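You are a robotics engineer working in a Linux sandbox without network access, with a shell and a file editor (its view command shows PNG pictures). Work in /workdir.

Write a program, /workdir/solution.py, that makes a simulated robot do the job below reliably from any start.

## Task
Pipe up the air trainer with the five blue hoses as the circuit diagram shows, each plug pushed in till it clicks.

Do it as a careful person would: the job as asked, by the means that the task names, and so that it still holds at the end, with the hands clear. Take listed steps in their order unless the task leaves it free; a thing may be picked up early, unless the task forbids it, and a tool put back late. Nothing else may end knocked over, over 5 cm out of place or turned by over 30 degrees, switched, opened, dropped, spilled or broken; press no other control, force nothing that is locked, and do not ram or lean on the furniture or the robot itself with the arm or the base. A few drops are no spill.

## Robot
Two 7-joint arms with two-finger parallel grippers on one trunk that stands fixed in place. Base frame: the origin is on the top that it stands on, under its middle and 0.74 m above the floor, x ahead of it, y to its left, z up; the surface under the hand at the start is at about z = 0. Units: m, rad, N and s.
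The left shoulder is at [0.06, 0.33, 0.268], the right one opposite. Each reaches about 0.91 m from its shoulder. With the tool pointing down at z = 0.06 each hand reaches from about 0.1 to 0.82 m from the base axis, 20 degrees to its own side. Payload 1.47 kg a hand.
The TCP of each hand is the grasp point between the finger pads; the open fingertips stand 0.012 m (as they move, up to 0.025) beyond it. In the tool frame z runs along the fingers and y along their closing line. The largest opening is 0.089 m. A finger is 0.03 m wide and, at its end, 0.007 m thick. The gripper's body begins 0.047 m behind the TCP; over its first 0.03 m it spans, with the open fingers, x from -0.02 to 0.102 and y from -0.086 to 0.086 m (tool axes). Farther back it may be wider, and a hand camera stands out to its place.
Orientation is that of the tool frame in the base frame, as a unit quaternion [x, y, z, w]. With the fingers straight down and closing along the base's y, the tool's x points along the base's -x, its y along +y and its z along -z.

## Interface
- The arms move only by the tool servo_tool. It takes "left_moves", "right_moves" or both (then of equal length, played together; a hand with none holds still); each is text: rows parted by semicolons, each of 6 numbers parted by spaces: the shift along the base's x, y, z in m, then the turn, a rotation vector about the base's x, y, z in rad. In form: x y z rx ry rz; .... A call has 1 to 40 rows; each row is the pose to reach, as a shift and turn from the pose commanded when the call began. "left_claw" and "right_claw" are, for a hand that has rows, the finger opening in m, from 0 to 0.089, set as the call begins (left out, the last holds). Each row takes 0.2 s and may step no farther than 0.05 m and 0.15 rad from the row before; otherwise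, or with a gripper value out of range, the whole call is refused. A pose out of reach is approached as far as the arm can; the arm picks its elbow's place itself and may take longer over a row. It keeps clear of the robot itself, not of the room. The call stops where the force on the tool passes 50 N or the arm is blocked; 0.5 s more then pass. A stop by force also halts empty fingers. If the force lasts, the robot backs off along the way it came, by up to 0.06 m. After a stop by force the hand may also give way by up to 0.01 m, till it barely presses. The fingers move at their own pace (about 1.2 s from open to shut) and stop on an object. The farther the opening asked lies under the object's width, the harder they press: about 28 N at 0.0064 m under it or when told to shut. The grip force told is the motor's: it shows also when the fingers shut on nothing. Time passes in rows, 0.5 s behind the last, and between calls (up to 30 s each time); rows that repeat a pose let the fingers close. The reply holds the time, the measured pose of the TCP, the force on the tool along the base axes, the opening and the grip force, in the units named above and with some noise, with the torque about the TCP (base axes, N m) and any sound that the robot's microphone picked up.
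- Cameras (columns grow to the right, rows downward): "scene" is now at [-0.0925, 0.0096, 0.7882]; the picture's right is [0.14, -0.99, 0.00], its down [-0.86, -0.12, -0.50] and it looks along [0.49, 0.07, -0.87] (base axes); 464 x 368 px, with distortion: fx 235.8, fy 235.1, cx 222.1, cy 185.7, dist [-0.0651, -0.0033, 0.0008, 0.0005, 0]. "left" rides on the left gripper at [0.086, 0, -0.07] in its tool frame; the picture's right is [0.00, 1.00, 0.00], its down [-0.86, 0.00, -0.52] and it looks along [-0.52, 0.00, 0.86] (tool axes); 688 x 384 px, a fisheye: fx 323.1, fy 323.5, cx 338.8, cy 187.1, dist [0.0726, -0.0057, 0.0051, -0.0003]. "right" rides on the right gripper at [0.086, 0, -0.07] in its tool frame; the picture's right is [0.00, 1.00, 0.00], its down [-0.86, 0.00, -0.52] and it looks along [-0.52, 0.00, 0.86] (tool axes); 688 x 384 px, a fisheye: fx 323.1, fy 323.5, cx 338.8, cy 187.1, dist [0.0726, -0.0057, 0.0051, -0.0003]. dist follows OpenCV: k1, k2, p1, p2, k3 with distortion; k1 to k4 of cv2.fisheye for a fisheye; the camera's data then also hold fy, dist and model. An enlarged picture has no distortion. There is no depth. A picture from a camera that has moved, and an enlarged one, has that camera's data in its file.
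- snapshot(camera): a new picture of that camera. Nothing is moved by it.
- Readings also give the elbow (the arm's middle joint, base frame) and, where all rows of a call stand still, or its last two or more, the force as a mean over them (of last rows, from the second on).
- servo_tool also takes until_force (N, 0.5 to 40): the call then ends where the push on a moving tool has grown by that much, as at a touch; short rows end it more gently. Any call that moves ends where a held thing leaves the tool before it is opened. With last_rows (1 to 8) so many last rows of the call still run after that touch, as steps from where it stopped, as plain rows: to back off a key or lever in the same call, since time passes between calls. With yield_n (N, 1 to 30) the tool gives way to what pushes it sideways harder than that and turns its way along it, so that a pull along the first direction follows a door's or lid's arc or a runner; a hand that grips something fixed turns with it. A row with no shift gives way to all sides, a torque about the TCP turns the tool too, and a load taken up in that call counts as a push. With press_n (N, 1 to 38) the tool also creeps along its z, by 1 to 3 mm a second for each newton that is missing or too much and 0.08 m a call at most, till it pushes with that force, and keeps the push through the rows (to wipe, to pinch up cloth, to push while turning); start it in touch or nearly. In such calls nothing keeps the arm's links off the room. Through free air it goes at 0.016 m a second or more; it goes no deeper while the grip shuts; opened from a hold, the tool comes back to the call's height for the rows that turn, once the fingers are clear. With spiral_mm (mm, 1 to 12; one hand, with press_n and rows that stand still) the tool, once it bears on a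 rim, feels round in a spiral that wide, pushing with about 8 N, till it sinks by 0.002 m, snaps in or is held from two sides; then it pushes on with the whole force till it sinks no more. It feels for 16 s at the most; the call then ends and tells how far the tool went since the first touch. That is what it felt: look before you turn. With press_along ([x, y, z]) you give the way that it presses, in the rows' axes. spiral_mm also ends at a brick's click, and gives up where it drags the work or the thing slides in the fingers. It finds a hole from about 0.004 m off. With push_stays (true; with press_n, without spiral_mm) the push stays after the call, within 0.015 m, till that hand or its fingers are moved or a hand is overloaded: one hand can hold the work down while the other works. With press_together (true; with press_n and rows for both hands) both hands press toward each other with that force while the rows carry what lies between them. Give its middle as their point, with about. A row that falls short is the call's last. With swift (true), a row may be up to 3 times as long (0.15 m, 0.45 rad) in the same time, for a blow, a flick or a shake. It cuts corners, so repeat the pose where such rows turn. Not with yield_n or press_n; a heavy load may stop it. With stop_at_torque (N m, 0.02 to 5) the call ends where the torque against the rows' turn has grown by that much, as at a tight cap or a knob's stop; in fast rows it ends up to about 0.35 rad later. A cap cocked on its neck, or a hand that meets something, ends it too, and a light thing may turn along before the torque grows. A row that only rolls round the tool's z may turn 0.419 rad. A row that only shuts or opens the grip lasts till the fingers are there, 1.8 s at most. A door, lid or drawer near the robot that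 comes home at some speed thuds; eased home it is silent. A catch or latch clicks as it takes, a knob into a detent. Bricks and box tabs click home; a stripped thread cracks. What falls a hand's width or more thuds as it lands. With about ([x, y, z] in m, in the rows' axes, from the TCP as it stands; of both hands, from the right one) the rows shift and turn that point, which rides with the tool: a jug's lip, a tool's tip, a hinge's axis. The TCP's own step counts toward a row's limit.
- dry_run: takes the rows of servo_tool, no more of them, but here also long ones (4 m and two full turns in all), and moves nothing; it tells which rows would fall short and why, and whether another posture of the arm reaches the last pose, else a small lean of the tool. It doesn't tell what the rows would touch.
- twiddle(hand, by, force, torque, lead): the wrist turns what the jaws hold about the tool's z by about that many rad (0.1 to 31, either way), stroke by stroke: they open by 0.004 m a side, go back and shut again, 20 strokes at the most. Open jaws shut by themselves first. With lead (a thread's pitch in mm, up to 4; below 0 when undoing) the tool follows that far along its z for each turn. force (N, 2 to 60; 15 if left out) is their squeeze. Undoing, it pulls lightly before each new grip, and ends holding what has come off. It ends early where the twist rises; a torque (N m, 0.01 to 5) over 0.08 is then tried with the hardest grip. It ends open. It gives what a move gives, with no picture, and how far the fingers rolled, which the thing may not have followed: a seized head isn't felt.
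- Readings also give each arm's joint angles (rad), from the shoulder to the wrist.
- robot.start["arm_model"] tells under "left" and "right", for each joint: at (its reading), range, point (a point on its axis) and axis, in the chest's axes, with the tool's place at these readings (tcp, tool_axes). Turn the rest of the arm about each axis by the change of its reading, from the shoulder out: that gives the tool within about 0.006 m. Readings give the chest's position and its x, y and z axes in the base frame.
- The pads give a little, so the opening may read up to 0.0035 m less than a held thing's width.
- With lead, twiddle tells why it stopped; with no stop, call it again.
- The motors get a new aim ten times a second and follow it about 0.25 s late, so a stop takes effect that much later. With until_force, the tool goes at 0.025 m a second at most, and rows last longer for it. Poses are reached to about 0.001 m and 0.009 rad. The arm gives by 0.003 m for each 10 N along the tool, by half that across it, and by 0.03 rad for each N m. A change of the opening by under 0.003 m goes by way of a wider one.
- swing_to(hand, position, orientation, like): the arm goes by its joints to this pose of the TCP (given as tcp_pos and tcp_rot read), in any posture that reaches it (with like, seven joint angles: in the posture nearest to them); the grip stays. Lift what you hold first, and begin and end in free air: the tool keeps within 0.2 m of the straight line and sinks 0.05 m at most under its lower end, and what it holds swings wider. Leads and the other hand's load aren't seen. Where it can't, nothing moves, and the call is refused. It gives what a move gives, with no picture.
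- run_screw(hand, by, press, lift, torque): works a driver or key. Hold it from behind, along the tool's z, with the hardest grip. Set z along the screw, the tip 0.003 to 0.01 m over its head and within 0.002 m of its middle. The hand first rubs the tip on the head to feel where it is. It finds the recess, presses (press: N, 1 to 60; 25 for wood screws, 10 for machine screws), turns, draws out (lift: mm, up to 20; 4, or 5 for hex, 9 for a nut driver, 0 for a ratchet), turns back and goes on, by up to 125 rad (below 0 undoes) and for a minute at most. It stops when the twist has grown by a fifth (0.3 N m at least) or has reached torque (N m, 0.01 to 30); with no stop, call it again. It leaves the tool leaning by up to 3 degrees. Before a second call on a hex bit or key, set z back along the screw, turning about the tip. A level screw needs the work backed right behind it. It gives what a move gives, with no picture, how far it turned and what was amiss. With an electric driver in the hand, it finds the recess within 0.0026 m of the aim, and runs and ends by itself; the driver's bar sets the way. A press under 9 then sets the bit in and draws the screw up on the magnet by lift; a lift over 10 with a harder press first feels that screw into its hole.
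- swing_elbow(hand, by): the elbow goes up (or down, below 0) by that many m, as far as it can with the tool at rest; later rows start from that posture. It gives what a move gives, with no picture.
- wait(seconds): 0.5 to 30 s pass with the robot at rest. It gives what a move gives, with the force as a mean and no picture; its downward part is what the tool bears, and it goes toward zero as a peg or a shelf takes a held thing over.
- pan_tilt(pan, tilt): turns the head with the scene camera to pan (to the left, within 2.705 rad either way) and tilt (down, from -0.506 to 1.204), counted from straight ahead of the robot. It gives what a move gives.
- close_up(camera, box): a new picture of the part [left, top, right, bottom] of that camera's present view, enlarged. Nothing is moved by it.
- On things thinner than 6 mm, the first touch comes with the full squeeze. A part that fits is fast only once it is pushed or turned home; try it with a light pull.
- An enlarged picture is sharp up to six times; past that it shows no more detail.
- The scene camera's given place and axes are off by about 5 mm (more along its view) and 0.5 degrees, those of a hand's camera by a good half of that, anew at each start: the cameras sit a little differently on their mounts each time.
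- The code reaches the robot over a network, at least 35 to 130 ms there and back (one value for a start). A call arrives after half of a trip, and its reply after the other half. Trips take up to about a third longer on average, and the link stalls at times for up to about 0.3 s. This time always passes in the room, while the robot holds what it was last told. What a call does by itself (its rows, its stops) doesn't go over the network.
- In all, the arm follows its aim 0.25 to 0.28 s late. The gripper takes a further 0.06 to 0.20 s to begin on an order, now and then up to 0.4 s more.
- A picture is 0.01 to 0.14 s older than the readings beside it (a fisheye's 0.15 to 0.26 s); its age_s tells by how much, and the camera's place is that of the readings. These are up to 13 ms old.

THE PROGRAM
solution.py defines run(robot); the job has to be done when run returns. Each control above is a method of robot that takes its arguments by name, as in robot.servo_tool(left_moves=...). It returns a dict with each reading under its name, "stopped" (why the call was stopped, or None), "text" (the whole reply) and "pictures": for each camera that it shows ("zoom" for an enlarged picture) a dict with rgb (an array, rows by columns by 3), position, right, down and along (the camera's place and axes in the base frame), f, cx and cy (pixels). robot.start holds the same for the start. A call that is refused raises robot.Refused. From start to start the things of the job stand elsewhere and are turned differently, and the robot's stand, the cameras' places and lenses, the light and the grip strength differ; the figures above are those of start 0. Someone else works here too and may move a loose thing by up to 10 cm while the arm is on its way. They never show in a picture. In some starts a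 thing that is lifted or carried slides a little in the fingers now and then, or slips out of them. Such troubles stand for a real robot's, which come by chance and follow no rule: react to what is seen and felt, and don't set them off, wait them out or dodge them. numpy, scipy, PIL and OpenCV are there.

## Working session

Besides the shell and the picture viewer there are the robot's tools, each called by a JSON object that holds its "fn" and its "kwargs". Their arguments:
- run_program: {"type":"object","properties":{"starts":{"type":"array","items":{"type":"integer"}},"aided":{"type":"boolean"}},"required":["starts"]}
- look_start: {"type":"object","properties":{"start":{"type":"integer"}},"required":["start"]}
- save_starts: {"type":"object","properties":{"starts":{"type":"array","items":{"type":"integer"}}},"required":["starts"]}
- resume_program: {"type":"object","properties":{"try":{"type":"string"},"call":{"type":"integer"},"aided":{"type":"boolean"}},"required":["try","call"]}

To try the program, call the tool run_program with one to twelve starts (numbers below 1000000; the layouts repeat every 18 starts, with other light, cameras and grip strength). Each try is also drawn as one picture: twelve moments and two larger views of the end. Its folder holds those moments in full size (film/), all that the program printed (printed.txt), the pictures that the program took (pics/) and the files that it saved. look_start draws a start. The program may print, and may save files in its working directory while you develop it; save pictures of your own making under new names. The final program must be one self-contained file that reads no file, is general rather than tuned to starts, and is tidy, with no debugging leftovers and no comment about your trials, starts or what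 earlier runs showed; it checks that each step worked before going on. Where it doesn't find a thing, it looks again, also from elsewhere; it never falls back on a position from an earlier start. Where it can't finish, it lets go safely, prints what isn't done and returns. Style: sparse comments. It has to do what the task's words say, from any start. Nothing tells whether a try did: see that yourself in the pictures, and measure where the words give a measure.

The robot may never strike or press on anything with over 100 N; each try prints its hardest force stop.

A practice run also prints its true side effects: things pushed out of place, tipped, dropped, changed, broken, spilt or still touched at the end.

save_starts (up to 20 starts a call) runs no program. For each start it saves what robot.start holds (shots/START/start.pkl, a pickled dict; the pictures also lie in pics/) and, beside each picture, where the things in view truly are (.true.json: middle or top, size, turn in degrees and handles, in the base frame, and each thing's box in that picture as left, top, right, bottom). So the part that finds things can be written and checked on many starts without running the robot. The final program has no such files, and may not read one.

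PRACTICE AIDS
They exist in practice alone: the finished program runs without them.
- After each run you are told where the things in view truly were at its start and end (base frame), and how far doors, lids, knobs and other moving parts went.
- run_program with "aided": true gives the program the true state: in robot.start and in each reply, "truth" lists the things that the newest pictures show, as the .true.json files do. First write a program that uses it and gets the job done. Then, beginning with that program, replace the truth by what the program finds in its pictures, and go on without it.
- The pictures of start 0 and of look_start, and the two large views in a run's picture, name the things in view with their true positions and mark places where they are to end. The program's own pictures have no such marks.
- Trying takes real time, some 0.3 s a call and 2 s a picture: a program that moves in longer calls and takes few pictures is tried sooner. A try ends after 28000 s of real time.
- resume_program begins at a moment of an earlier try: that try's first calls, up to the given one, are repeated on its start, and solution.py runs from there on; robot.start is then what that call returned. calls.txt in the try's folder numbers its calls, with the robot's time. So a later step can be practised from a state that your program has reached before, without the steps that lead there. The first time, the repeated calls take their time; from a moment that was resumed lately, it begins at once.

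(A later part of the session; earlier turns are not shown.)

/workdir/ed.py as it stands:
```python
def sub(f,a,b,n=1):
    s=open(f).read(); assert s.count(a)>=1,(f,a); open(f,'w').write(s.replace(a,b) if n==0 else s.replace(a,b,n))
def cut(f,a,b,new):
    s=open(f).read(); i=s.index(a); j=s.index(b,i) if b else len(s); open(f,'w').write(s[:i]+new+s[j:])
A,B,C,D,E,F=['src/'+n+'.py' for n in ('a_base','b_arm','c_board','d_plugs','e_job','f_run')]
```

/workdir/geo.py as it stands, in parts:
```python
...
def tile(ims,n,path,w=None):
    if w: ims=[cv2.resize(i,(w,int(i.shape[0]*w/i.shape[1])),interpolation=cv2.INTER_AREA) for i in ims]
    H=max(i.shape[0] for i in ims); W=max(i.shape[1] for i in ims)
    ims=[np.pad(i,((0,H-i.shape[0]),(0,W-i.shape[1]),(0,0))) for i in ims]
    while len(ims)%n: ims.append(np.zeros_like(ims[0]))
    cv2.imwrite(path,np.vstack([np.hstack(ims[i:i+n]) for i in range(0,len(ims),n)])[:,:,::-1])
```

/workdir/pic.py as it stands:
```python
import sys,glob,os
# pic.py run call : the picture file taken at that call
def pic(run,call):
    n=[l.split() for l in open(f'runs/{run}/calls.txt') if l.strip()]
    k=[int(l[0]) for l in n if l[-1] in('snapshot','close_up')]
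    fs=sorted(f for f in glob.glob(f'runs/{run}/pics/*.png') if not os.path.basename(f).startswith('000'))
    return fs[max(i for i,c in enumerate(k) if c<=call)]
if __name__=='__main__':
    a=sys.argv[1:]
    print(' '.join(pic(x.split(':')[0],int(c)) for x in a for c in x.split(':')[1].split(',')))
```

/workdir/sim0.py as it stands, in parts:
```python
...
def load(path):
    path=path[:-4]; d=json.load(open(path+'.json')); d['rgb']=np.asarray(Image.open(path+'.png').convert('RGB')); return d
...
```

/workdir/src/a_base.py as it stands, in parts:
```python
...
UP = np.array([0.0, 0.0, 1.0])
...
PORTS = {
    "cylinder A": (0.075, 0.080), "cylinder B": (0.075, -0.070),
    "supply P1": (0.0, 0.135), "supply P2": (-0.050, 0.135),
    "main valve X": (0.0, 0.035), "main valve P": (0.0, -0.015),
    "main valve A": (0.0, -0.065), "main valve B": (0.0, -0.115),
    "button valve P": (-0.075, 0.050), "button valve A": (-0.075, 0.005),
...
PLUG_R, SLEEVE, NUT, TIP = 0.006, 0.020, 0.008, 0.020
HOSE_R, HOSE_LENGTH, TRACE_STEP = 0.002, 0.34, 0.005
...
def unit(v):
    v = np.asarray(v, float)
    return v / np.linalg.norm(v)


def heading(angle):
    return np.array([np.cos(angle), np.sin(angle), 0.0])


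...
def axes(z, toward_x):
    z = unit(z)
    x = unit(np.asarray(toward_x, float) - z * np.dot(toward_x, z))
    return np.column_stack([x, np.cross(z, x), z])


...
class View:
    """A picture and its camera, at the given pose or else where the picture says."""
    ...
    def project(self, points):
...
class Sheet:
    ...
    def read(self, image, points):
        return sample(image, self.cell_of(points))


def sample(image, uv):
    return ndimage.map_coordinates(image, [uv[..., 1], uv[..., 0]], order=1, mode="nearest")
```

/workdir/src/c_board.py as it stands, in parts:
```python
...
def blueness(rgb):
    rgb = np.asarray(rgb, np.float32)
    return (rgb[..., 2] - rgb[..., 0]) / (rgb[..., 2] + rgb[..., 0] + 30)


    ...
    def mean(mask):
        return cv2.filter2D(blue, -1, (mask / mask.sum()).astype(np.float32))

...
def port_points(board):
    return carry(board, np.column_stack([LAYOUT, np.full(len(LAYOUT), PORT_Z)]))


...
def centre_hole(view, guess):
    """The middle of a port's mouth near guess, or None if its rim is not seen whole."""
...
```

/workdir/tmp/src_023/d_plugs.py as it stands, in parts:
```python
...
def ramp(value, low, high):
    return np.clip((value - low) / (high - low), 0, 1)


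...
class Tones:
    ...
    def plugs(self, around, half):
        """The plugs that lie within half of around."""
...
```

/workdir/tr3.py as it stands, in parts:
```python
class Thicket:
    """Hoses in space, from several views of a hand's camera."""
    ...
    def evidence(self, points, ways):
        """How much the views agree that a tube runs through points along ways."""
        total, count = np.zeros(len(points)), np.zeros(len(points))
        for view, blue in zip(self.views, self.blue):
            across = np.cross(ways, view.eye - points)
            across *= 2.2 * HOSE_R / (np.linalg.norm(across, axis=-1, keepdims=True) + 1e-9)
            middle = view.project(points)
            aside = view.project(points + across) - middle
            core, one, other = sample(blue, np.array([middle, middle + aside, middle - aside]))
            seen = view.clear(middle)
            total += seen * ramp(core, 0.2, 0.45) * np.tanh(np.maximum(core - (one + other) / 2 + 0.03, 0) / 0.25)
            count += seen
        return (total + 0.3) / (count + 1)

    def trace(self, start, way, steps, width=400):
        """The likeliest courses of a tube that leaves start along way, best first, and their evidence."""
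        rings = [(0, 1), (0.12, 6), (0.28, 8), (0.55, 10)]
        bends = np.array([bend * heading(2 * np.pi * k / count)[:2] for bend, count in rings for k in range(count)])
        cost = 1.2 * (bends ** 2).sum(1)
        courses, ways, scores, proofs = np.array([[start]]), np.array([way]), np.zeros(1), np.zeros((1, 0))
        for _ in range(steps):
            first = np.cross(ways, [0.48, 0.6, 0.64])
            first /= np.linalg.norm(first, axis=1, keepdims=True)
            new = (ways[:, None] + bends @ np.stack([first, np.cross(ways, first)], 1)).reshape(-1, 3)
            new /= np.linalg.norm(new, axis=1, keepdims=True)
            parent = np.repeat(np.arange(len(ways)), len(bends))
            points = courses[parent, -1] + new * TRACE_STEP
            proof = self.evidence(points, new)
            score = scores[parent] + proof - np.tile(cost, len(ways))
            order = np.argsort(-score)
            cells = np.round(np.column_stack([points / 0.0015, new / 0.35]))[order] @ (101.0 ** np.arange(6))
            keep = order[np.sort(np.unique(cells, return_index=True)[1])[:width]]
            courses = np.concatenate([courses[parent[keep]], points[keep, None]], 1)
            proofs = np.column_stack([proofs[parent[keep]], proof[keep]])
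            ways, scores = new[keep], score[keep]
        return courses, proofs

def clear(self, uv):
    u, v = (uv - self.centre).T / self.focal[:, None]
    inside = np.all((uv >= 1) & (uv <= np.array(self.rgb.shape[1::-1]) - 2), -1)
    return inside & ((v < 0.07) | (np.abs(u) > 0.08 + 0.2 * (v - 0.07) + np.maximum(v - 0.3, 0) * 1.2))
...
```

View /workdir/tmp/a.png

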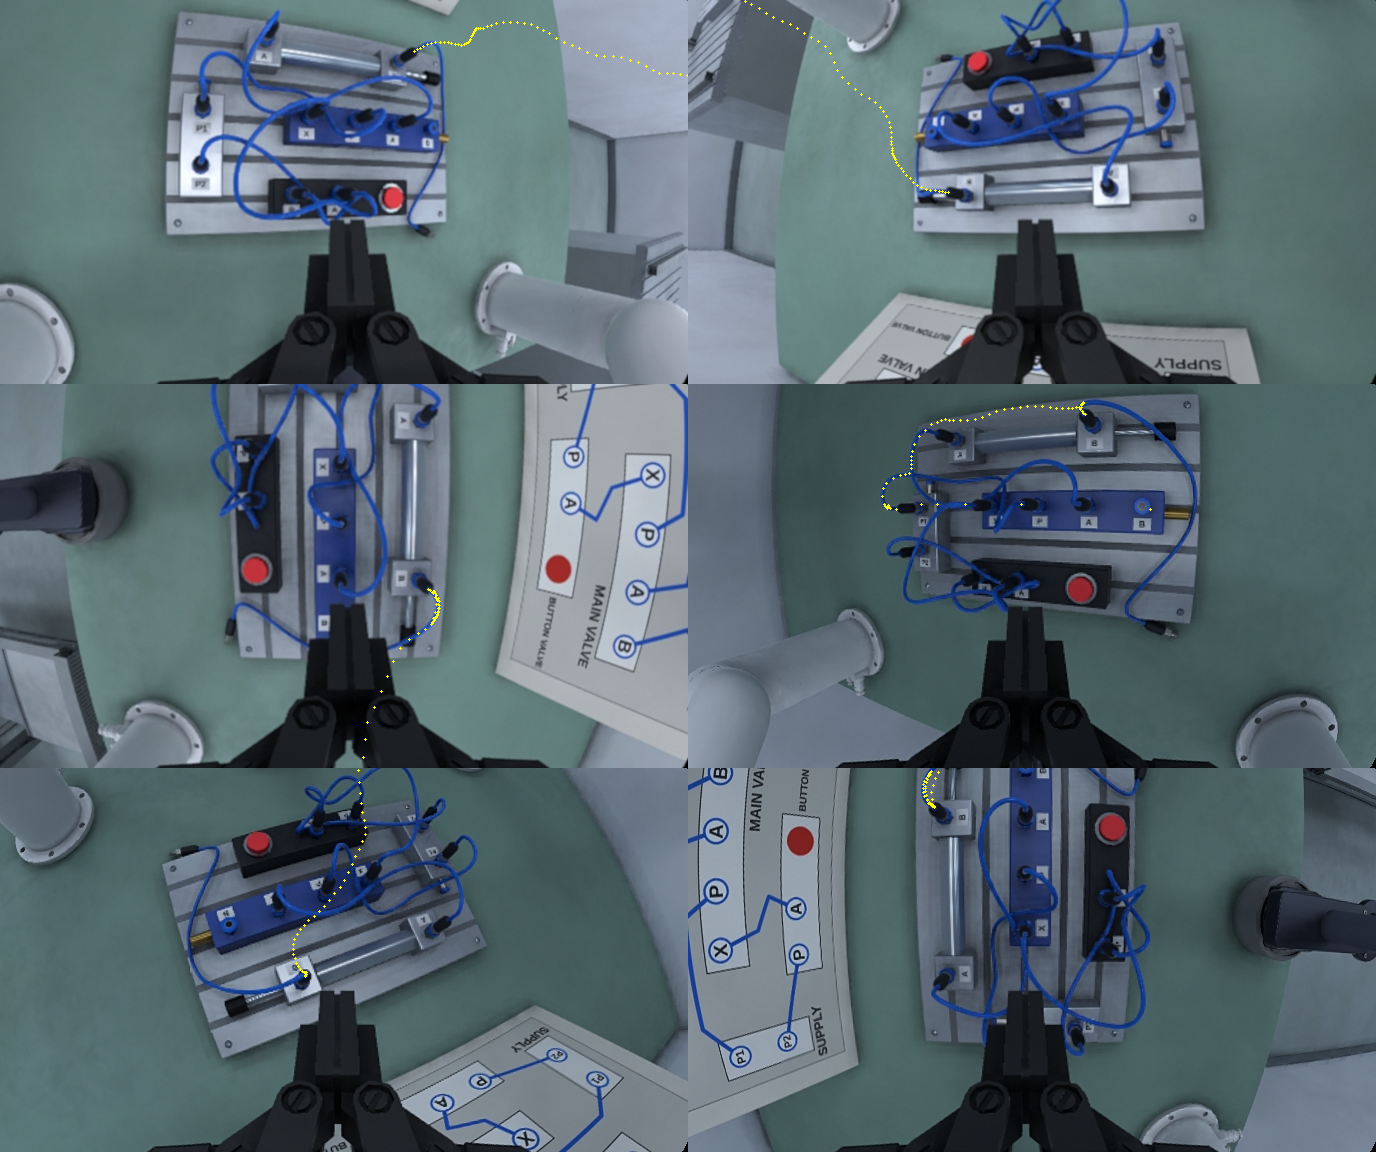

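```bash
cd /workdir; python3 - <<'EOF'
exec(open('ed.py').read())
sub('tr3.py','return (total + 0.3) / (count + 1)','return total / np.maximum(count + 0.3, 3)')
sub('tr3.py','''courses, ways, scores, proofs = np.array([[start]]), np.array([way]), np.zeros(1), np.zeros((1, 0))''','''ways = np.array([unit([*bend, 0.4]) for bend in bends]) @ axes(way, [0.48, 0.6, 0.64]).T
        courses, scores, proofs = np.tile(start, (len(ways), 1, 1)), -cost, np.zeros((len(ways), 0))''')
EOF
python3 t14.py runs/027_start*/views_drop.pkl
```

```text
['027_start11', 'views_drop.pkl'] 6 235 (0.59/0.44) 373 (0.41/0.00) 52 (0.82/0.48) ANCHOR cylinder B 4 (0.72/0.61) 5 (0.83/0.47) 5 (0.84/0.69) 216 (0.62/0.27) 4 (0.85/0.69) 374 (0.29/0.00) 4.3
['027_start12', 'views_drop.pkl'] 6 7 (0.85/0.74) 381 (0.43/0.00) 9 (0.85/0.74) ANCHOR supply P1 4 (0.83/0.66) 387 (0.28/0.00) 4.4
['027_start14', 'views_drop.pkl'] 6 19 (0.86/0.71) 3 (0.80/0.65) ANCHOR main valve A 6 (0.84/0.78) 5 (0.83/0.70) 7 (0.85/0.61) 137 (0.85/0.74) 99 (0.78/0.61) 4.1
['027_start15', 'views_drop.pkl'] 6 75 (0.81/0.50) 4 (0.84/0.65) 363 (0.41/0.00) ANCHOR supply P1 3 (0.84/0.66) 4 (0.84/0.67) 4.0
['027_start17', 'views_drop.pkl'] 6 43 (0.87/0.76) 214 (0.64/0.31) ANCHOR main valve A 14 (0.82/0.71) 6 (0.84/0.70) 4 (0.87/0.74) 139 (0.87/0.67) 246 (0.64/0.31) 3.0
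['027_start23', 'views_drop.pkl'] 6 339 (0.36/0.00) 370 (0.41/0.00) 82 (0.80/0.56) ANCHOR supply P1 10 (0.84/0.63) 285 (0.38/0.18) 3.9
['027_start26', 'views_drop.pkl'] 6 77 (0.83/0.55) 114 (0.82/0.43) ANCHOR main valve A 8 (0.81/0.67) 152 (0.79/0.39) 11 (0.85/0.71) 5 (0.81/0.55) 3 (0.80/0.46) 2.8
['027_start27', 'views_drop.pkl'] 5 4 (0.86/0.74) 235 (0.58/0.38) 2 (0.83/0.66) ANCHOR cylinder B 18 (0.78/0.66) 117 (0.84/0.63) 73 (0.80/0.54) 3 (0.86/0.77) 63 (0.84/0.66) 78 (0.82/0.67) 2.9
['027_start3', 'views_drop.pkl'] 6 343 (0.46/0.00) 220 (0.81/0.52) 4 (0.83/0.58) ANCHOR cylinder B 387 (0.36/0.16) 5 (0.83/0.58) 4 (0.80/0.56) 78 (0.83/0.61) 74 (0.83/0.63) 204 (0.71/0.32) 4.3
['027_start4', 'views_drop.pkl'] 6 338 (0.50/0.00) 2 (0.86/0.74) ANCHOR main valve A 9 (0.86/0.75) 4 (0.86/0.75) 78 (0.83/0.51) 6 (0.86/0.75) 7 (0.86/0.75) 4.7
['027_start6', 'views_drop.pkl'] 6 77 (0.73/0.50) 187 (0.67/0.31) 3 (0.82/0.55) ANCHOR cylinder B 413 (0.37/0.00) 6 (0.83/0.55) 96 (0.83/0.72) 84 (0.80/0.50) 65 (0.80/0.56) 199 (0.60/0.32) 4.3
```

```bash
cd /workdir; cat > t15.py <<'EOF'
import sys
exec(open('sim0.py').read()); exec(open('tr3.py').read())
np.set_printoptions(precision=2,suppress=True,linewidth=200)
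rows=[]
for f,name in (('runs/027_start3/views_drop.pkl','cylinder B'),('runs/027_start6/views_drop.pkl','cylinder B'),('runs/027_start12/views_drop.pkl','supply P2')):
    d=pickle.load(open(f,'rb')); views=[View(*v) for v in d['views']]
    ports=dict(zip(PORTS,port_points(d['board'])))
    th=Thicket(views); s=ports[name]+UP*(NUT+SLEEVE)
    c,p=th.trace(s,UP,14); print(p[0]); row=[]
    for v in views:
        uv=v.project(s); K=5; H=26
        im=cv2.getRectSubPix(v.rgb,(2*H+1,2*H+1),tuple(map(float,uv))); im=cv2.resize(im,None,fx=K,fy=K,interpolation=cv2.INTER_CUBIC)
        for q in v.project(np.vstack([ports[name],c[0]])): cv2.circle(im,tuple(int(x) for x in (q-uv+H+0.5)*K),2,(255,255,0),-1)
        row.append(im)
    rows.append(np.hstack(row))
Image.fromarray(np.vstack(rows)).save('tmp/a.png')
EOF
python3 t15.py
```

```text
[0.86 0.87 0.89 0.89 0.87 0.6  0.46 0.5  0.46 0.46 0.46 0.46 0.36 0.35]
[0.81 0.86 0.88 0.9  0.86 0.67 0.43 0.49 0.54 0.54 0.4  0.42 0.43 0.44]
[0.78 0.74 0.81 0.84 0.71 0.56 0.42 0.27 0.28 0.29 0.29 0.29 0.29 0.29]
```

View /workdir/tmp/a.png

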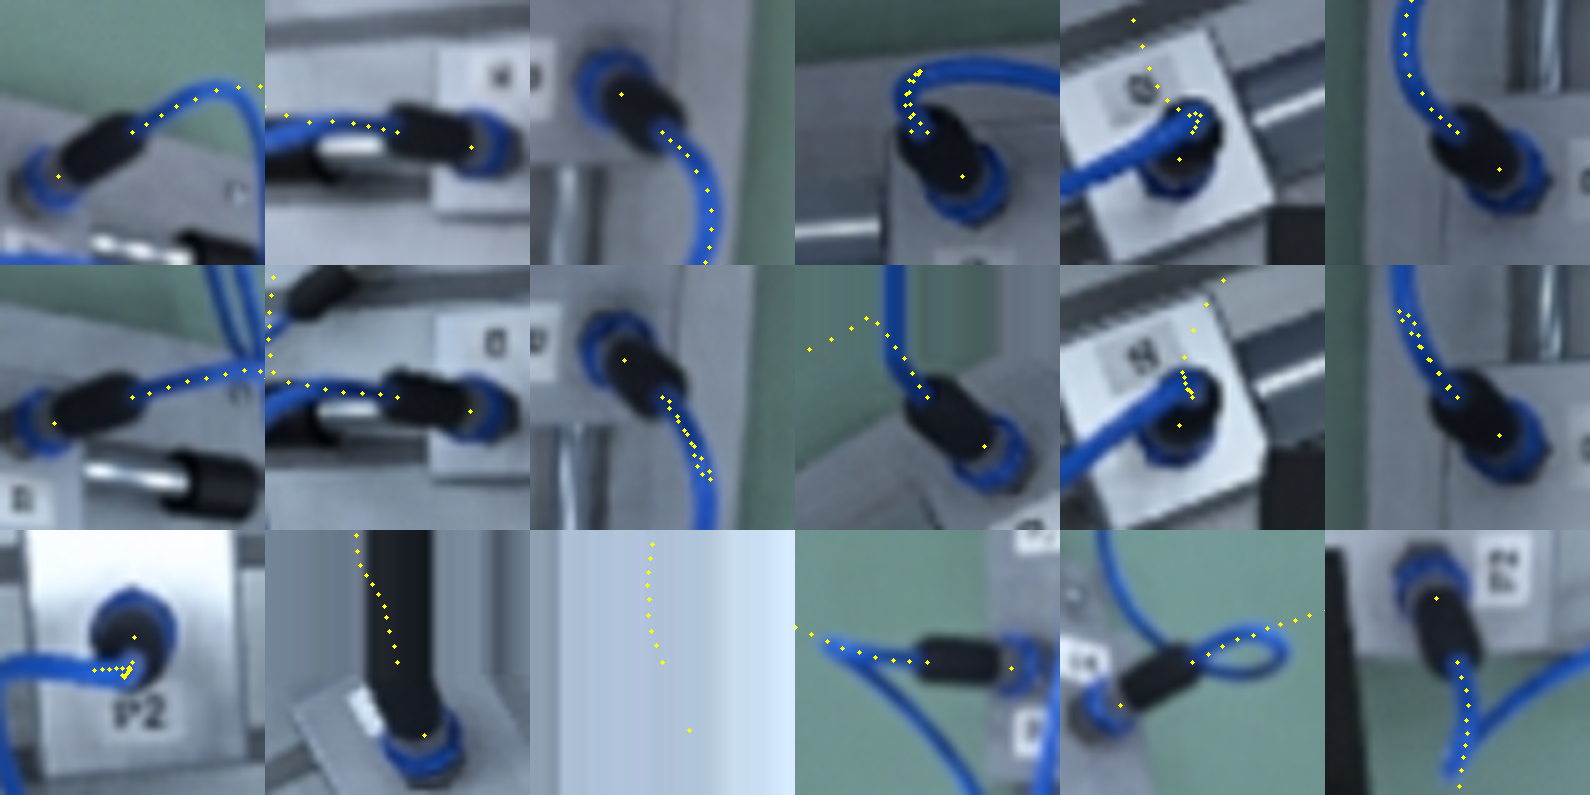

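```bash
cd /workdir; python3 - <<'EOF'
exec(open('ed.py').read())
sub('tr3.py','return total / np.maximum(count + 0.3, 3)','return (total / np.maximum(count + 0.3, 3)) ** 2')
sub('tr3.py','cost = 1.2 *','cost = 0.7 *')
EOF
python3 t14.py runs/027_start*/views_drop.pkl
```

```text
['027_start11', 'views_drop.pkl'] 6 10 (0.71/0.54) 352 (0.22/0.00) 8 (0.71/0.24) ANCHOR cylinder B 6 (0.54/0.37) 4 (0.71/0.23) 4 (0.72/0.50) 212 (0.46/0.07) 4 (0.73/0.51) 371 (0.13/0.00) 4.4
['027_start12', 'views_drop.pkl'] 6 9 (0.74/0.57) 77 (0.53/0.21) 7 (0.74/0.57) ANCHOR supply P1 7 (0.71/0.43) 386 (0.12/0.00) 4.5
['027_start14', 'views_drop.pkl'] 6 22 (0.74/0.53) 6 (0.66/0.47) ANCHOR main valve A 5 (0.70/0.61) 5 (0.71/0.47) 189 (0.56/0.05) 135 (0.74/0.53) 3 (0.65/0.47) 4.4
['027_start15', 'views_drop.pkl'] 6 77 (0.68/0.23) 4 (0.72/0.44) 4 (0.69/0.45) ANCHOR supply P1 3 (0.72/0.44) 5 (0.72/0.45) 4.0
['027_start17', 'views_drop.pkl'] 6 42 (0.76/0.58) 133 (0.48/0.06) ANCHOR main valve A 9 (0.69/0.56) 10 (0.73/0.49) 8 (0.76/0.55) 139 (0.77/0.51) 245 (0.44/0.09) 4.0
['027_start23', 'views_drop.pkl'] 6 3 (0.70/0.62) 89 (0.61/0.16) 7 (0.68/0.55) ANCHOR supply P1 4 (0.72/0.39) 280 (0.19/0.04) 3.6
['027_start26', 'views_drop.pkl'] 6 8 (0.73/0.55) 112 (0.69/0.23) ANCHOR main valve A 6 (0.69/0.52) 77 (0.69/0.46) 10 (0.73/0.55) 121 (0.70/0.32) 8 (0.69/0.43) 3.3
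['027_start27', 'views_drop.pkl'] 5 2 (0.75/0.57) 81 (0.67/0.16) 2 (0.70/0.45) ANCHOR cylinder B 174 (0.42/0.05) 102 (0.72/0.46) 7 (0.67/0.29) 2 (0.75/0.60) 54 (0.72/0.38) 76 (0.68/0.47) 2.7
['027_start3', 'views_drop.pkl'] 6 13 (0.74/0.59) 74 (0.69/0.19) 1 (0.69/0.36) ANCHOR cylinder B 5 (0.53/0.19) 2 (0.70/0.36) 5 (0.66/0.31) 4 (0.73/0.53) 76 (0.70/0.44) 201 (0.55/0.10) 2.8
['027_start4', 'views_drop.pkl'] 6 45 (0.39/0.13) 3 (0.75/0.59) ANCHOR main valve A 6 (0.75/0.60) 5 (0.74/0.57) 79 (0.71/0.26) 4 (0.75/0.57) 5 (0.75/0.57) 2.8
['027_start6', 'views_drop.pkl'] 6 5 (0.69/0.45) 96 (0.66/0.19) 5 (0.70/0.30) ANCHOR cylinder B 95 (0.54/0.37) 4 (0.70/0.32) 95 (0.71/0.54) 4 (0.70/0.48) 53 (0.67/0.30) 201 (0.41/0.11) 3.9
```

```bash
cd /workdir; cat > t16.py <<'EOF'
import sys
exec(open('sim0.py').read()); exec(open('tr3.py').read())
np.set_printoptions(precision=2,suppress=True,linewidth=200)
R={0:[],1:[]}; drift=[]
for f in sorted(glob.glob('runs/027_start*/views_*.pkl')):
    d=pickle.load(open(f,'rb')); views=[View(*v) for v in d['views']]
    ports=dict(zip(PORTS,port_points(d['board'])))
    th=Thicket(views); dd=[]
    for name,port in ports.items():
        holes=[centre_hole(v,port) for v in views]; holes=[h for h in holes if h is not None and np.linalg.norm(h-port)<0.004]
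        c,p=th.trace(port+UP*(NUT+SLEEVE),UP,3,50)
        pts=port+UP*np.linspace(NUT+0.003,NUT+SLEEVE-0.003,5)[:,None]
        dark=[np.mean([sample(v.rgb[...,2].astype(np.float32),v.project(pts))/np.median(v.rgb[...,2])]) for v in views if v.clear(v.project(pts)).all()]
        R[int(name in d['plugged'])].append((len(holes),p[0].mean(),np.median(dark),len(dark),f,name))
        if holes and name not in d['plugged']: dd.append(np.mean(holes,0)-port)
    drift.append(np.mean(dd,0)[:2]*1000 if dd else [0,0])
for k in R:
    a=np.array([r[:4] for r in R[k]],float); print(k,len(a)); print(np.percentile(a,[0,1,5,50,95,99,100],axis=0))
print([r for r in R[0] if r[0]<2 or r[1]>0.25]); print([r for r in R[1] if r[0]>0 or r[1]<0.35]); print(np.array(drift).T)
EOF
python3 t16.py
```

```text
0 73
[[0.   0.   0.89 3.  ]
 [0.   0.   0.92 3.  ]
 [2.   0.   1.12 4.  ]
 [4.   0.02 1.22 6.  ]
 [6.   0.14 1.39 6.  ]
 [6.   0.19 1.43 6.  ]
 [6.   0.2  1.43 6.  ]]
1 147
[[0.   0.42 0.23 4.  ]
 [0.   0.45 0.24 4.  ]
 [0.   0.5  0.25 4.  ]
 [1.   0.68 0.31 6.  ]
 [3.   0.81 0.67 6.  ]
 [3.   0.83 0.9  6.  ]
 [4.   0.84 0.94 6.  ]]
[(0, np.float64(0.05281945809874341), np.float64(1.3335110162416695), 6, 'runs/027_start11/views_3.pkl', 'cylinder B'), (0, np.float64(0.08162824286720156), np.float64(1.165466091074842), 6, 'runs/027_start17/views_2.pkl', 'cylinder A')]
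[(1, np.float64(0.6497141492675506), np.float64(0.33692119967552925), 5, 'runs/027_start11/views_3.pkl', 'supply P1'), (3, np.float64(0.6986302202996612), np.float64(0.31549736477104673), 4, 'runs/027_start11/views_3.pkl', 'supply P2'), (1, np.float64(0.6309393504997842), np.float64(0.9384159363464695), 6, 'runs/027_start11/views_3.pkl', 'main valve X'), (2, np.float64(0.5432078465172765), np.float64(0.3108363137993414), 6, 'runs/027_start11/views_3.pkl', 'main valve P'), (1, np.float64(0.8314268698894156), np.float64(0.28730678075600125), 6, 'runs/027_start11/views_3.pkl', 'button valve P'), (1, np.float64(0.6930151161079962), np.float64(0.320882363319397), 6, 'runs/027_start11/views_drop.pkl', 'cylinder B'), (2, np.float64(0.6767543091918667), np.float64(0.31508619944254557), 5, 'runs/027_start11/views_drop.pkl', 'supply P1'), (3, np.float64(0.6926579592810822), np.float64(0.31568818569183354), 4, 'runs/027_start11/views_drop.pkl', 'supply P2'), (1, np.float64(0.8060896942233574), np.float64(0.3395679623323329), 6, 'runs/027_start11/views_drop.pkl', 'button valve A'), (3, np.float64(0.6528464359337128), np.float64(0.3012369039810752), 4, 'runs/027_start12/views_1.pkl', 'supply P2'), (1, np.float64(0.6614157441565717), np.float64(0.28128541711984045), 4, 'runs/027_start12/views_drop.pkl', 'supply P1'), (2, np.float64(0.6254051380710428), np.float64(0.3171197576231932), 4, 'runs/027_start12/views_drop.pkl', 'supply P2'), (1, np.float64(0.8124572827369049), np.float64(0.30152228807148185), 6, 'runs/027_start12/views_drop.pkl', 'button valve P'), (2, np.float64(0.8230837446164183), np.float64(0.2922980256884449), 6, 'runs/027_start12/views_drop.pkl', 'button valve A'), (3, np.float64(0.7205365812956112), np.float64(0.26773902821537), 4, 'runs/027_start14/views_2.pkl', 'supply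 P1'), (2, np.float64(0.533744603978072), np.float64(0.26105700960562994), 4, 'runs/027_start14/views_2.pkl', 'supply P2'), (1, np.float64(0.7385692709520789), np.float64(0.2623501230458744), 6, 'runs/027_start14/views_2.pkl', 'button valve P'), (1, np.float64(0.7661357512124506), np.float64(0.26481662944736906), 6, 'runs/027_start14/views_2.pkl', 'button valve A'), (2, np.float64(0.6508399071706409), np.float64(0.25794458926699737), 4, 'runs/027_start14/views_drop.pkl', 'supply P1'), (1, np.float64(0.505330663528579), np.float64(0.24606180069425396), 4, 'runs/027_start14/views_drop.pkl', 'supply P2'), (1, np.float64(0.6026766850645083), np.float64(0.2684883792948279), 6, 'runs/027_start14/views_drop.pkl', 'main valve A'), (1, np.float64(0.6868615423283394), np.float64(0.24224628801105402), 5, 'runs/027_start15/views_1.pkl', 'supply P2'), (1, np.float64(0.5074680992649016), np.float64(0.29594040175908287), 6, 'runs/027_start15/views_1.pkl', 'main valve X'), (1, np.float64(0.7563525825573132), np.float64(0.24391744864754986), 6, 'runs/027_start15/views_1.pkl', 'button valve P'), (4, np.float64(0.6057230162317632), np.float64(0.5749191257899314), 6, 'runs/027_start15/views_1.pkl', 'button valve A'), (1, np.float64(0.7459474585976147), np.float64(0.24137286310610567), 5, 'runs/027_start15/views_drop.pkl', 'supply P2'), (1, np.float64(0.6503822877691938), np.float64(0.27874836111068724), 4, 'runs/027_start17/views_2.pkl', 'supply P1'), (2, np.float64(0.8004979346478782), np.float64(0.26757896423339844), 5, 'runs/027_start17/views_2.pkl', 'supply P2'), (1, np.float64(0.8228745355192899), np.float64(0.2624829649925232), 5, 'runs/027_start17/views_2.pkl', 'button valve P'), (2, np.float64(0.8099859869836002), np.float64(0.3155274619427762), 6, 'runs/027_start17/views_2.pkl', 'button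 valve A'), (1, np.float64(0.6590315498053122), np.float64(0.26627582347647794), 4, 'runs/027_start17/views_drop.pkl', 'supply P1'), (1, np.float64(0.7709431839240329), np.float64(0.2537561384298034), 5, 'runs/027_start17/views_drop.pkl', 'supply P2'), (1, np.float64(0.51853911891029), np.float64(0.3053358184936663), 6, 'runs/027_start17/views_drop.pkl', 'main valve A'), (1, np.float64(0.7586959313467271), np.float64(0.29405969180377), 6, 'runs/027_start17/views_drop.pkl', 'button valve A'), (2, np.float64(0.7139095866350232), np.float64(0.29444241957231), 5, 'runs/027_start23/views_1.pkl', 'supply P2'), (2, np.float64(0.6531759658737922), np.float64(0.6128574814155885), 6, 'runs/027_start23/views_1.pkl', 'main valve X'), (1, np.float64(0.7797100522980952), np.float64(0.28409257247094694), 6, 'runs/027_start23/views_1.pkl', 'button valve A'), (1, np.float64(0.7062771930405943), np.float64(0.3060198150092349), 4, 'runs/027_start23/views_drop.pkl', 'supply P1'), (1, np.float64(0.7617867462744109), np.float64(0.2936209917222598), 6, 'runs/027_start23/views_drop.pkl', 'button valve A'), (3, np.float64(0.5914161824941998), np.float64(0.2823226526480954), 4, 'runs/027_start26/views_2.pkl', 'supply P1'), (3, np.float64(0.5664806964721693), np.float64(0.2841576605132132), 5, 'runs/027_start26/views_2.pkl', 'supply P2'), (3, np.float64(0.7049780710286981), np.float64(0.2684457055727641), 4, 'runs/027_start26/views_drop.pkl', 'supply P1'), (2, np.float64(0.5143938505389686), np.float64(0.2744742274284363), 5, 'runs/027_start26/views_drop.pkl', 'supply P2'), (1, np.float64(0.6405054391254139), np.float64(0.2819753715075792), 6, 'runs/027_start26/views_drop.pkl', 'main valve X'), (1, np.float64(0.5881214334125419), np.float64(0.2896514751229967), 6, 'runs/027_start26/views_drop.pkl',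 'main valve P'), (1, np.float64(0.7261740303569698), np.float64(0.2819622223172391), 4, 'runs/027_start27/views_3.pkl', 'cylinder A'), (1, np.float64(0.5360164677934806), np.float64(0.30228484910109943), 4, 'runs/027_start27/views_3.pkl', 'supply P1'), (1, np.float64(0.7349471401428898), np.float64(0.2652888495346596), 5, 'runs/027_start27/views_3.pkl', 'supply P2'), (1, np.float64(0.6221480549672278), np.float64(0.5481462443958629), 5, 'runs/027_start27/views_3.pkl', 'main valve X'), (1, np.float64(0.6562600025936246), np.float64(0.44674009149724786), 5, 'runs/027_start27/views_3.pkl', 'main valve A'), (1, np.float64(0.6157583220681863), np.float64(0.31002699318578686), 5, 'runs/027_start27/views_3.pkl', 'button valve P'), (1, np.float64(0.7519478083674932), np.float64(0.296203281195215), 4, 'runs/027_start27/views_drop.pkl', 'cylinder A'), (2, np.float64(0.7493968125652785), np.float64(0.26648348127092636), 5, 'runs/027_start27/views_drop.pkl', 'supply P2'), (1, np.float64(0.6754973362112389), np.float64(0.35649626984888194), 5, 'runs/027_start27/views_drop.pkl', 'main valve A'), (1, np.float64(0.5346273974868202), np.float64(0.296206274987958), 6, 'runs/027_start3/views_3.pkl', 'main valve P'), (1, np.float64(0.679985280358146), np.float64(0.31042688937669394), 6, 'runs/027_start3/views_3.pkl', 'main valve A'), (2, np.float64(0.7315519601847439), np.float64(0.3867075273194539), 6, 'runs/027_start3/views_drop.pkl', 'cylinder A'), (1, np.float64(0.7622924164268938), np.float64(0.360017981584316), 6, 'runs/027_start3/views_drop.pkl', 'cylinder B'), (1, np.float64(0.559469333315477), np.float64(0.3091385040396736), 6, 'runs/027_start3/views_drop.pkl', 'main valve P'), (1, np.float64(0.6579277195169446), np.float64(0.35746760415558765), 6, 'runs/027_start3/views_drop.pkl',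 'main valve A'), (1, np.float64(0.6822098351087392), np.float64(0.24806228391748675), 6, 'runs/027_start3/views_drop.pkl', 'button valve A'), (1, np.float64(0.7291256722476304), np.float64(0.4103613220482444), 4, 'runs/027_start4/views_2.pkl', 'supply P1'), (1, np.float64(0.7293710093774233), np.float64(0.25017426755247996), 5, 'runs/027_start4/views_2.pkl', 'supply P2'), (1, np.float64(0.5898349201302422), np.float64(0.9120662717502135), 6, 'runs/027_start4/views_2.pkl', 'main valve X'), (1, np.float64(0.7035331564233327), np.float64(0.34731213052008625), 6, 'runs/027_start4/views_2.pkl', 'button valve A'), (1, np.float64(0.7238135241135818), np.float64(0.5736851876809276), 4, 'runs/027_start4/views_drop.pkl', 'supply P1'), (3, np.float64(0.7373985875192751), np.float64(0.238885950638076), 5, 'runs/027_start4/views_drop.pkl', 'supply P2'), (1, np.float64(0.7593694768569946), np.float64(0.34892571161524394), 6, 'runs/027_start6/views_3.pkl', 'cylinder A'), (1, np.float64(0.6286033682930156), np.float64(0.2733175406305366), 4, 'runs/027_start6/views_3.pkl', 'supply P1'), (2, np.float64(0.6794571312851659), np.float64(0.29495734339175017), 5, 'runs/027_start6/views_3.pkl', 'supply P2'), (2, np.float64(0.6804803552750314), np.float64(0.3528114483472452), 6, 'runs/027_start6/views_3.pkl', 'main valve A'), (1, np.float64(0.7641033282113376), np.float64(0.34219777025108766), 6, 'runs/027_start6/views_drop.pkl', 'cylinder A'), (1, np.float64(0.6756296811013849), np.float64(0.3242432492844602), 5, 'runs/027_start6/views_drop.pkl', 'supply P2'), (1, np.float64(0.6701186367614498), np.float64(0.3225717703223263), 6, 'runs/027_start6/views_drop.pkl', 'button valve A')]
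[[ 0.2   0.11  0.02 -0.    0.35  0.02 -0.19  0.03 -0.13 -0.15 -0.02 -0.17 -0.17 -0.06  0.07 -0.11 -0.29 -0.05 -0.03 -0.11 -0.12  0.1 ]
 [ 0.26  0.3   0.1   0.15 -0.1  -0.23 -0.05 -0.04  0.25 -0.02 -0.08 -0.02 -0.07  0.27  0.42  0.29  0.1  -0.06  0.1  -0.01  0.17  0.21]]
```

```bash
cd /workdir; cat > tr3.py <<'EOF'
BENDS = np.array([bend * heading(2 * np.pi * k / count)[:2]
                  for bend, count in ((0, 1), (0.12, 6), (0.3, 8), (0.6, 10)) for k in range(count)])
ASKEW = np.array([0.48, 0.6, 0.64])


class Thicket:
    """The hoses on the trainer, traced in space through several views of the hands' cameras."""

    def __init__(self, views):
        self.views = views
        self.blue = [cv2.GaussianBlur(blueness(view.rgb), (0, 0), 0.7) for view in views]
        self.known = np.full((1, 3), 9.0)

    def evidence(self, points, ways):
        """How well the views agree that a tube runs through points along ways."""
        total, count = np.zeros(len(points)), np.zeros(len(points))
        for view, blue in zip(self.views, self.blue):
            across = np.cross(ways, view.eye - points)
            across *= 2.2 * HOSE_R / (np.linalg.norm(across, axis=-1, keepdims=True) + 1e-9)
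            middle = view.project(points)
            aside = view.project(points + across) - middle
            core, one, other = sample(blue, np.array([middle, middle + aside, middle - aside]))
            seen = view.clear(middle)
            total += seen * ramp(core, 0.2, 0.45) * np.tanh(np.maximum(core - (one + other) / 2 + 0.03, 0) / 0.25)
            count += seen
        return (total / np.maximum(count + 0.3, 2.8)) ** 2

    def trace(self, start, way, length=HOSE_LENGTH, goal=None, width=400):
        """The likeliest course of a tube that leaves start along way, and the evidence for each step."""
        cost, known = 0.6 * (BENDS ** 2).sum(1), cKDTree(self.known)
        ways = np.array([unit([*bend, 0.5]) for bend in BENDS]) @ axes(way, ASKEW).T
        courses, scores, proofs = np.tile(start, (len(ways), 1, 1)), -cost, np.zeros((len(ways), 0))
        for left in np.arange(length - TRACE_STEP, -1e-6, -TRACE_STEP):
            first = np.cross(ways, ASKEW)
            first /= np.linalg.norm(first, axis=1, keepdims=True)
            parent = np.repeat(np.arange(len(ways)), len(BENDS))
            ways = (ways[:, None] + BENDS @ np.stack([first, np.cross(ways, first)], 1)).reshape(-1, 3)
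            ways /= np.linalg.norm(ways, axis=1, keepdims=True)
            points = courses[parent, -1] + ways * TRACE_STEP
            proof = self.evidence(points, ways)
            scores = scores[parent] - np.resize(cost, len(parent)) + proof * ramp(known.query(points)[0], 0.001, 0.004)
            if goal is not None:
                scores -= 100 * np.maximum(np.linalg.norm(points - goal, axis=1) - left - 0.01, 0)
            order = np.argsort(-scores)
            cells = np.round(np.column_stack([points / 0.002, ways / 0.4]))[order] @ (301.0 ** np.arange(6))
            keep = order[np.sort(np.unique(cells, return_index=True)[1])[:width]]
            courses = np.concatenate([courses[parent[keep]], points[keep, None]], 1)
            proofs = np.column_stack([proofs[parent[keep]], proof[keep]])
            ways, scores = ways[keep], scores[keep]
        return courses[0], proofs[0]

def clear(self, uv):
    u, v = (uv - self.centre).T / self.focal[:, None]
    inside = np.all((uv >= 1) & (uv <= np.array(self.rgb.shape[1::-1]) - 2), -1)
    return inside & ((v < 0.07) | (np.abs(u) > 0.08 + 0.2 * (v - 0.07) + np.maximum(v - 0.3, 0) * 1.2))
View.clear = clear
EOF
cat > t14.py <<'EOF'
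import sys
exec(open('sim0.py').read()); exec(open('tr3.py').read())
np.set_printoptions(precision=3,suppress=True,linewidth=200)
q=lambda p: f"({p.mean():.2f}/{np.convolve(p,np.ones(4)/4,'valid').min():.2f})"
for f in sys.argv[1:]:
    d=pickle.load(open(f,'rb')); views=[View(*v) for v in d['views']]
    ports=dict(zip(PORTS,port_points(d['board']))); tops={k:v+UP*(NUT+SLEEVE) for k,v in ports.items()}
    th=Thicket(views); plugs=np.array([t['centre'] for t in d['truth'] if t['name']=='hose plug'])
    ims=[v.rgb.copy() for v in views]; out=[]; cs=[]
    t0=time.time()
    for a,b in d['wiring']:
        if {a,b}<=d['plugged']:
            r=[th.trace(tops[x],UP,goal=tops[y]) for x,y in ((a,b),(b,a))]
            agree=cKDTree(r[0][0]).query(r[1][0])[0].max()
            c,p=max(r,key=lambda r:r[1].mean()); cs.append(c)
            out.append(f"{agree*1000:.0f} {q(r[0][1])}{q(r[1][1])}")
    th.known=np.vstack([th.known,*[(c[:-1]+c[1:])/2 for c in cs],*cs])
    if d['anchor']:
        c,p=th.trace(tops[d['anchor']],UP); cs.append(c)
        end=c[-1]+unit(c[-1]-c[-3])*0.02
        loose=plugs[np.min(np.linalg.norm(plugs[:,None]-(port_points(d['board'])+UP*0.008),axis=2),1)>0.005]
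        out.append(f"ANCHOR {d['anchor']} {np.linalg.norm(loose-end,axis=1).min()*1000:.0f} {q(p)}")
    for c,col in zip(cs[::-1],[(255,255,0),(255,0,0),(0,255,0),(255,0,255),(255,255,255)]):
        for im,v in zip(ims,views):
            for x in v.project(c): cv2.circle(im,tuple(int(y) for y in np.round(x)),1,col,-1)
    print(f.split('/')[1][4:],len(views),*out,round((time.time()-t0)),flush=True)
while len(ims)%2: ims.append(ims[0]*0)
Image.fromarray(np.vstack([np.hstack(ims[i:i+2]) for i in range(0,len(ims),2)])).save('tmp/a.png')
EOF
python3 t14.py runs/027_start*/views_drop.pkl
```

```text
start11 6 8 (0.71/0.24)(0.71/0.23) 90 (0.38/0.00)(0.71/0.53) 7 (0.73/0.51)(0.73/0.50) 63 (0.17/0.00)(0.41/0.00) ANCHOR cylinder B 6 (0.54/0.37) 33
start12 6 51 (0.74/0.58)(0.55/0.00) 93 (0.14/0.01)(0.55/0.35) ANCHOR supply P1 7 (0.70/0.44) 20
start14 6 8 (0.74/0.43)(0.74/0.53) 8 (0.71/0.53)(0.71/0.50) 8 (0.65/0.47)(0.66/0.47) ANCHOR main valve A 5 (0.71/0.60) 28
start15 6 3 (0.68/0.47)(0.69/0.46) 3 (0.72/0.46)(0.72/0.45) ANCHOR supply P1 5 (0.72/0.46) 20
start17 6 5 (0.76/0.46)(0.76/0.48) 8 (0.73/0.53)(0.73/0.49) 75 (0.57/0.02)(0.57/0.00) ANCHOR main valve A 11 (0.69/0.56) 29
start23 6 3 (0.70/0.58)(0.70/0.60) 60 (0.20/0.01)(0.54/0.00) ANCHOR supply P1 11 (0.72/0.40) 18
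start26 6 5 (0.73/0.54)(0.72/0.53) 68 (0.68/0.32)(0.56/0.00) 42 (0.70/0.47)(0.66/0.23) ANCHOR main valve A 6 (0.69/0.52) 24
start27 5 43 (0.70/0.44)(0.66/0.14) 3 (0.75/0.61)(0.75/0.56) 52 (0.64/0.00)(0.67/0.30) 53 (0.67/0.48)(0.55/0.00) ANCHOR cylinder B 91 (0.64/0.46) 24
start3 6 3 (0.70/0.35)(0.70/0.36) 4 (0.72/0.53)(0.73/0.55) 49 (0.63/0.00)(0.65/0.33) 61 (0.51/0.13)(0.59/0.07) ANCHOR cylinder B 4 (0.53/0.20) 26
start4 6 102 (0.47/0.09)(0.63/0.35) 6 (0.75/0.57)(0.75/0.57) 4 (0.75/0.58)(0.75/0.59) ANCHOR main valve A 10 (0.74/0.60) 25
start6 6 6 (0.70/0.31)(0.70/0.30) 5 (0.70/0.46)(0.69/0.43) 5 (0.69/0.54)(0.69/0.52) 65 (0.47/0.11)(0.55/0.02) ANCHOR cylinder B 97 (0.55/0.36) 38
```

```bash
cd /workdir; python3 t14.py runs/027_start6/views_drop.pkl
```

```text
start6 6 6 (0.70/0.31)(0.70/0.30) 5 (0.70/0.46)(0.69/0.43) 5 (0.69/0.54)(0.69/0.52) 65 (0.47/0.11)(0.55/0.02) ANCHOR cylinder B 97 (0.55/0.36) 38
```

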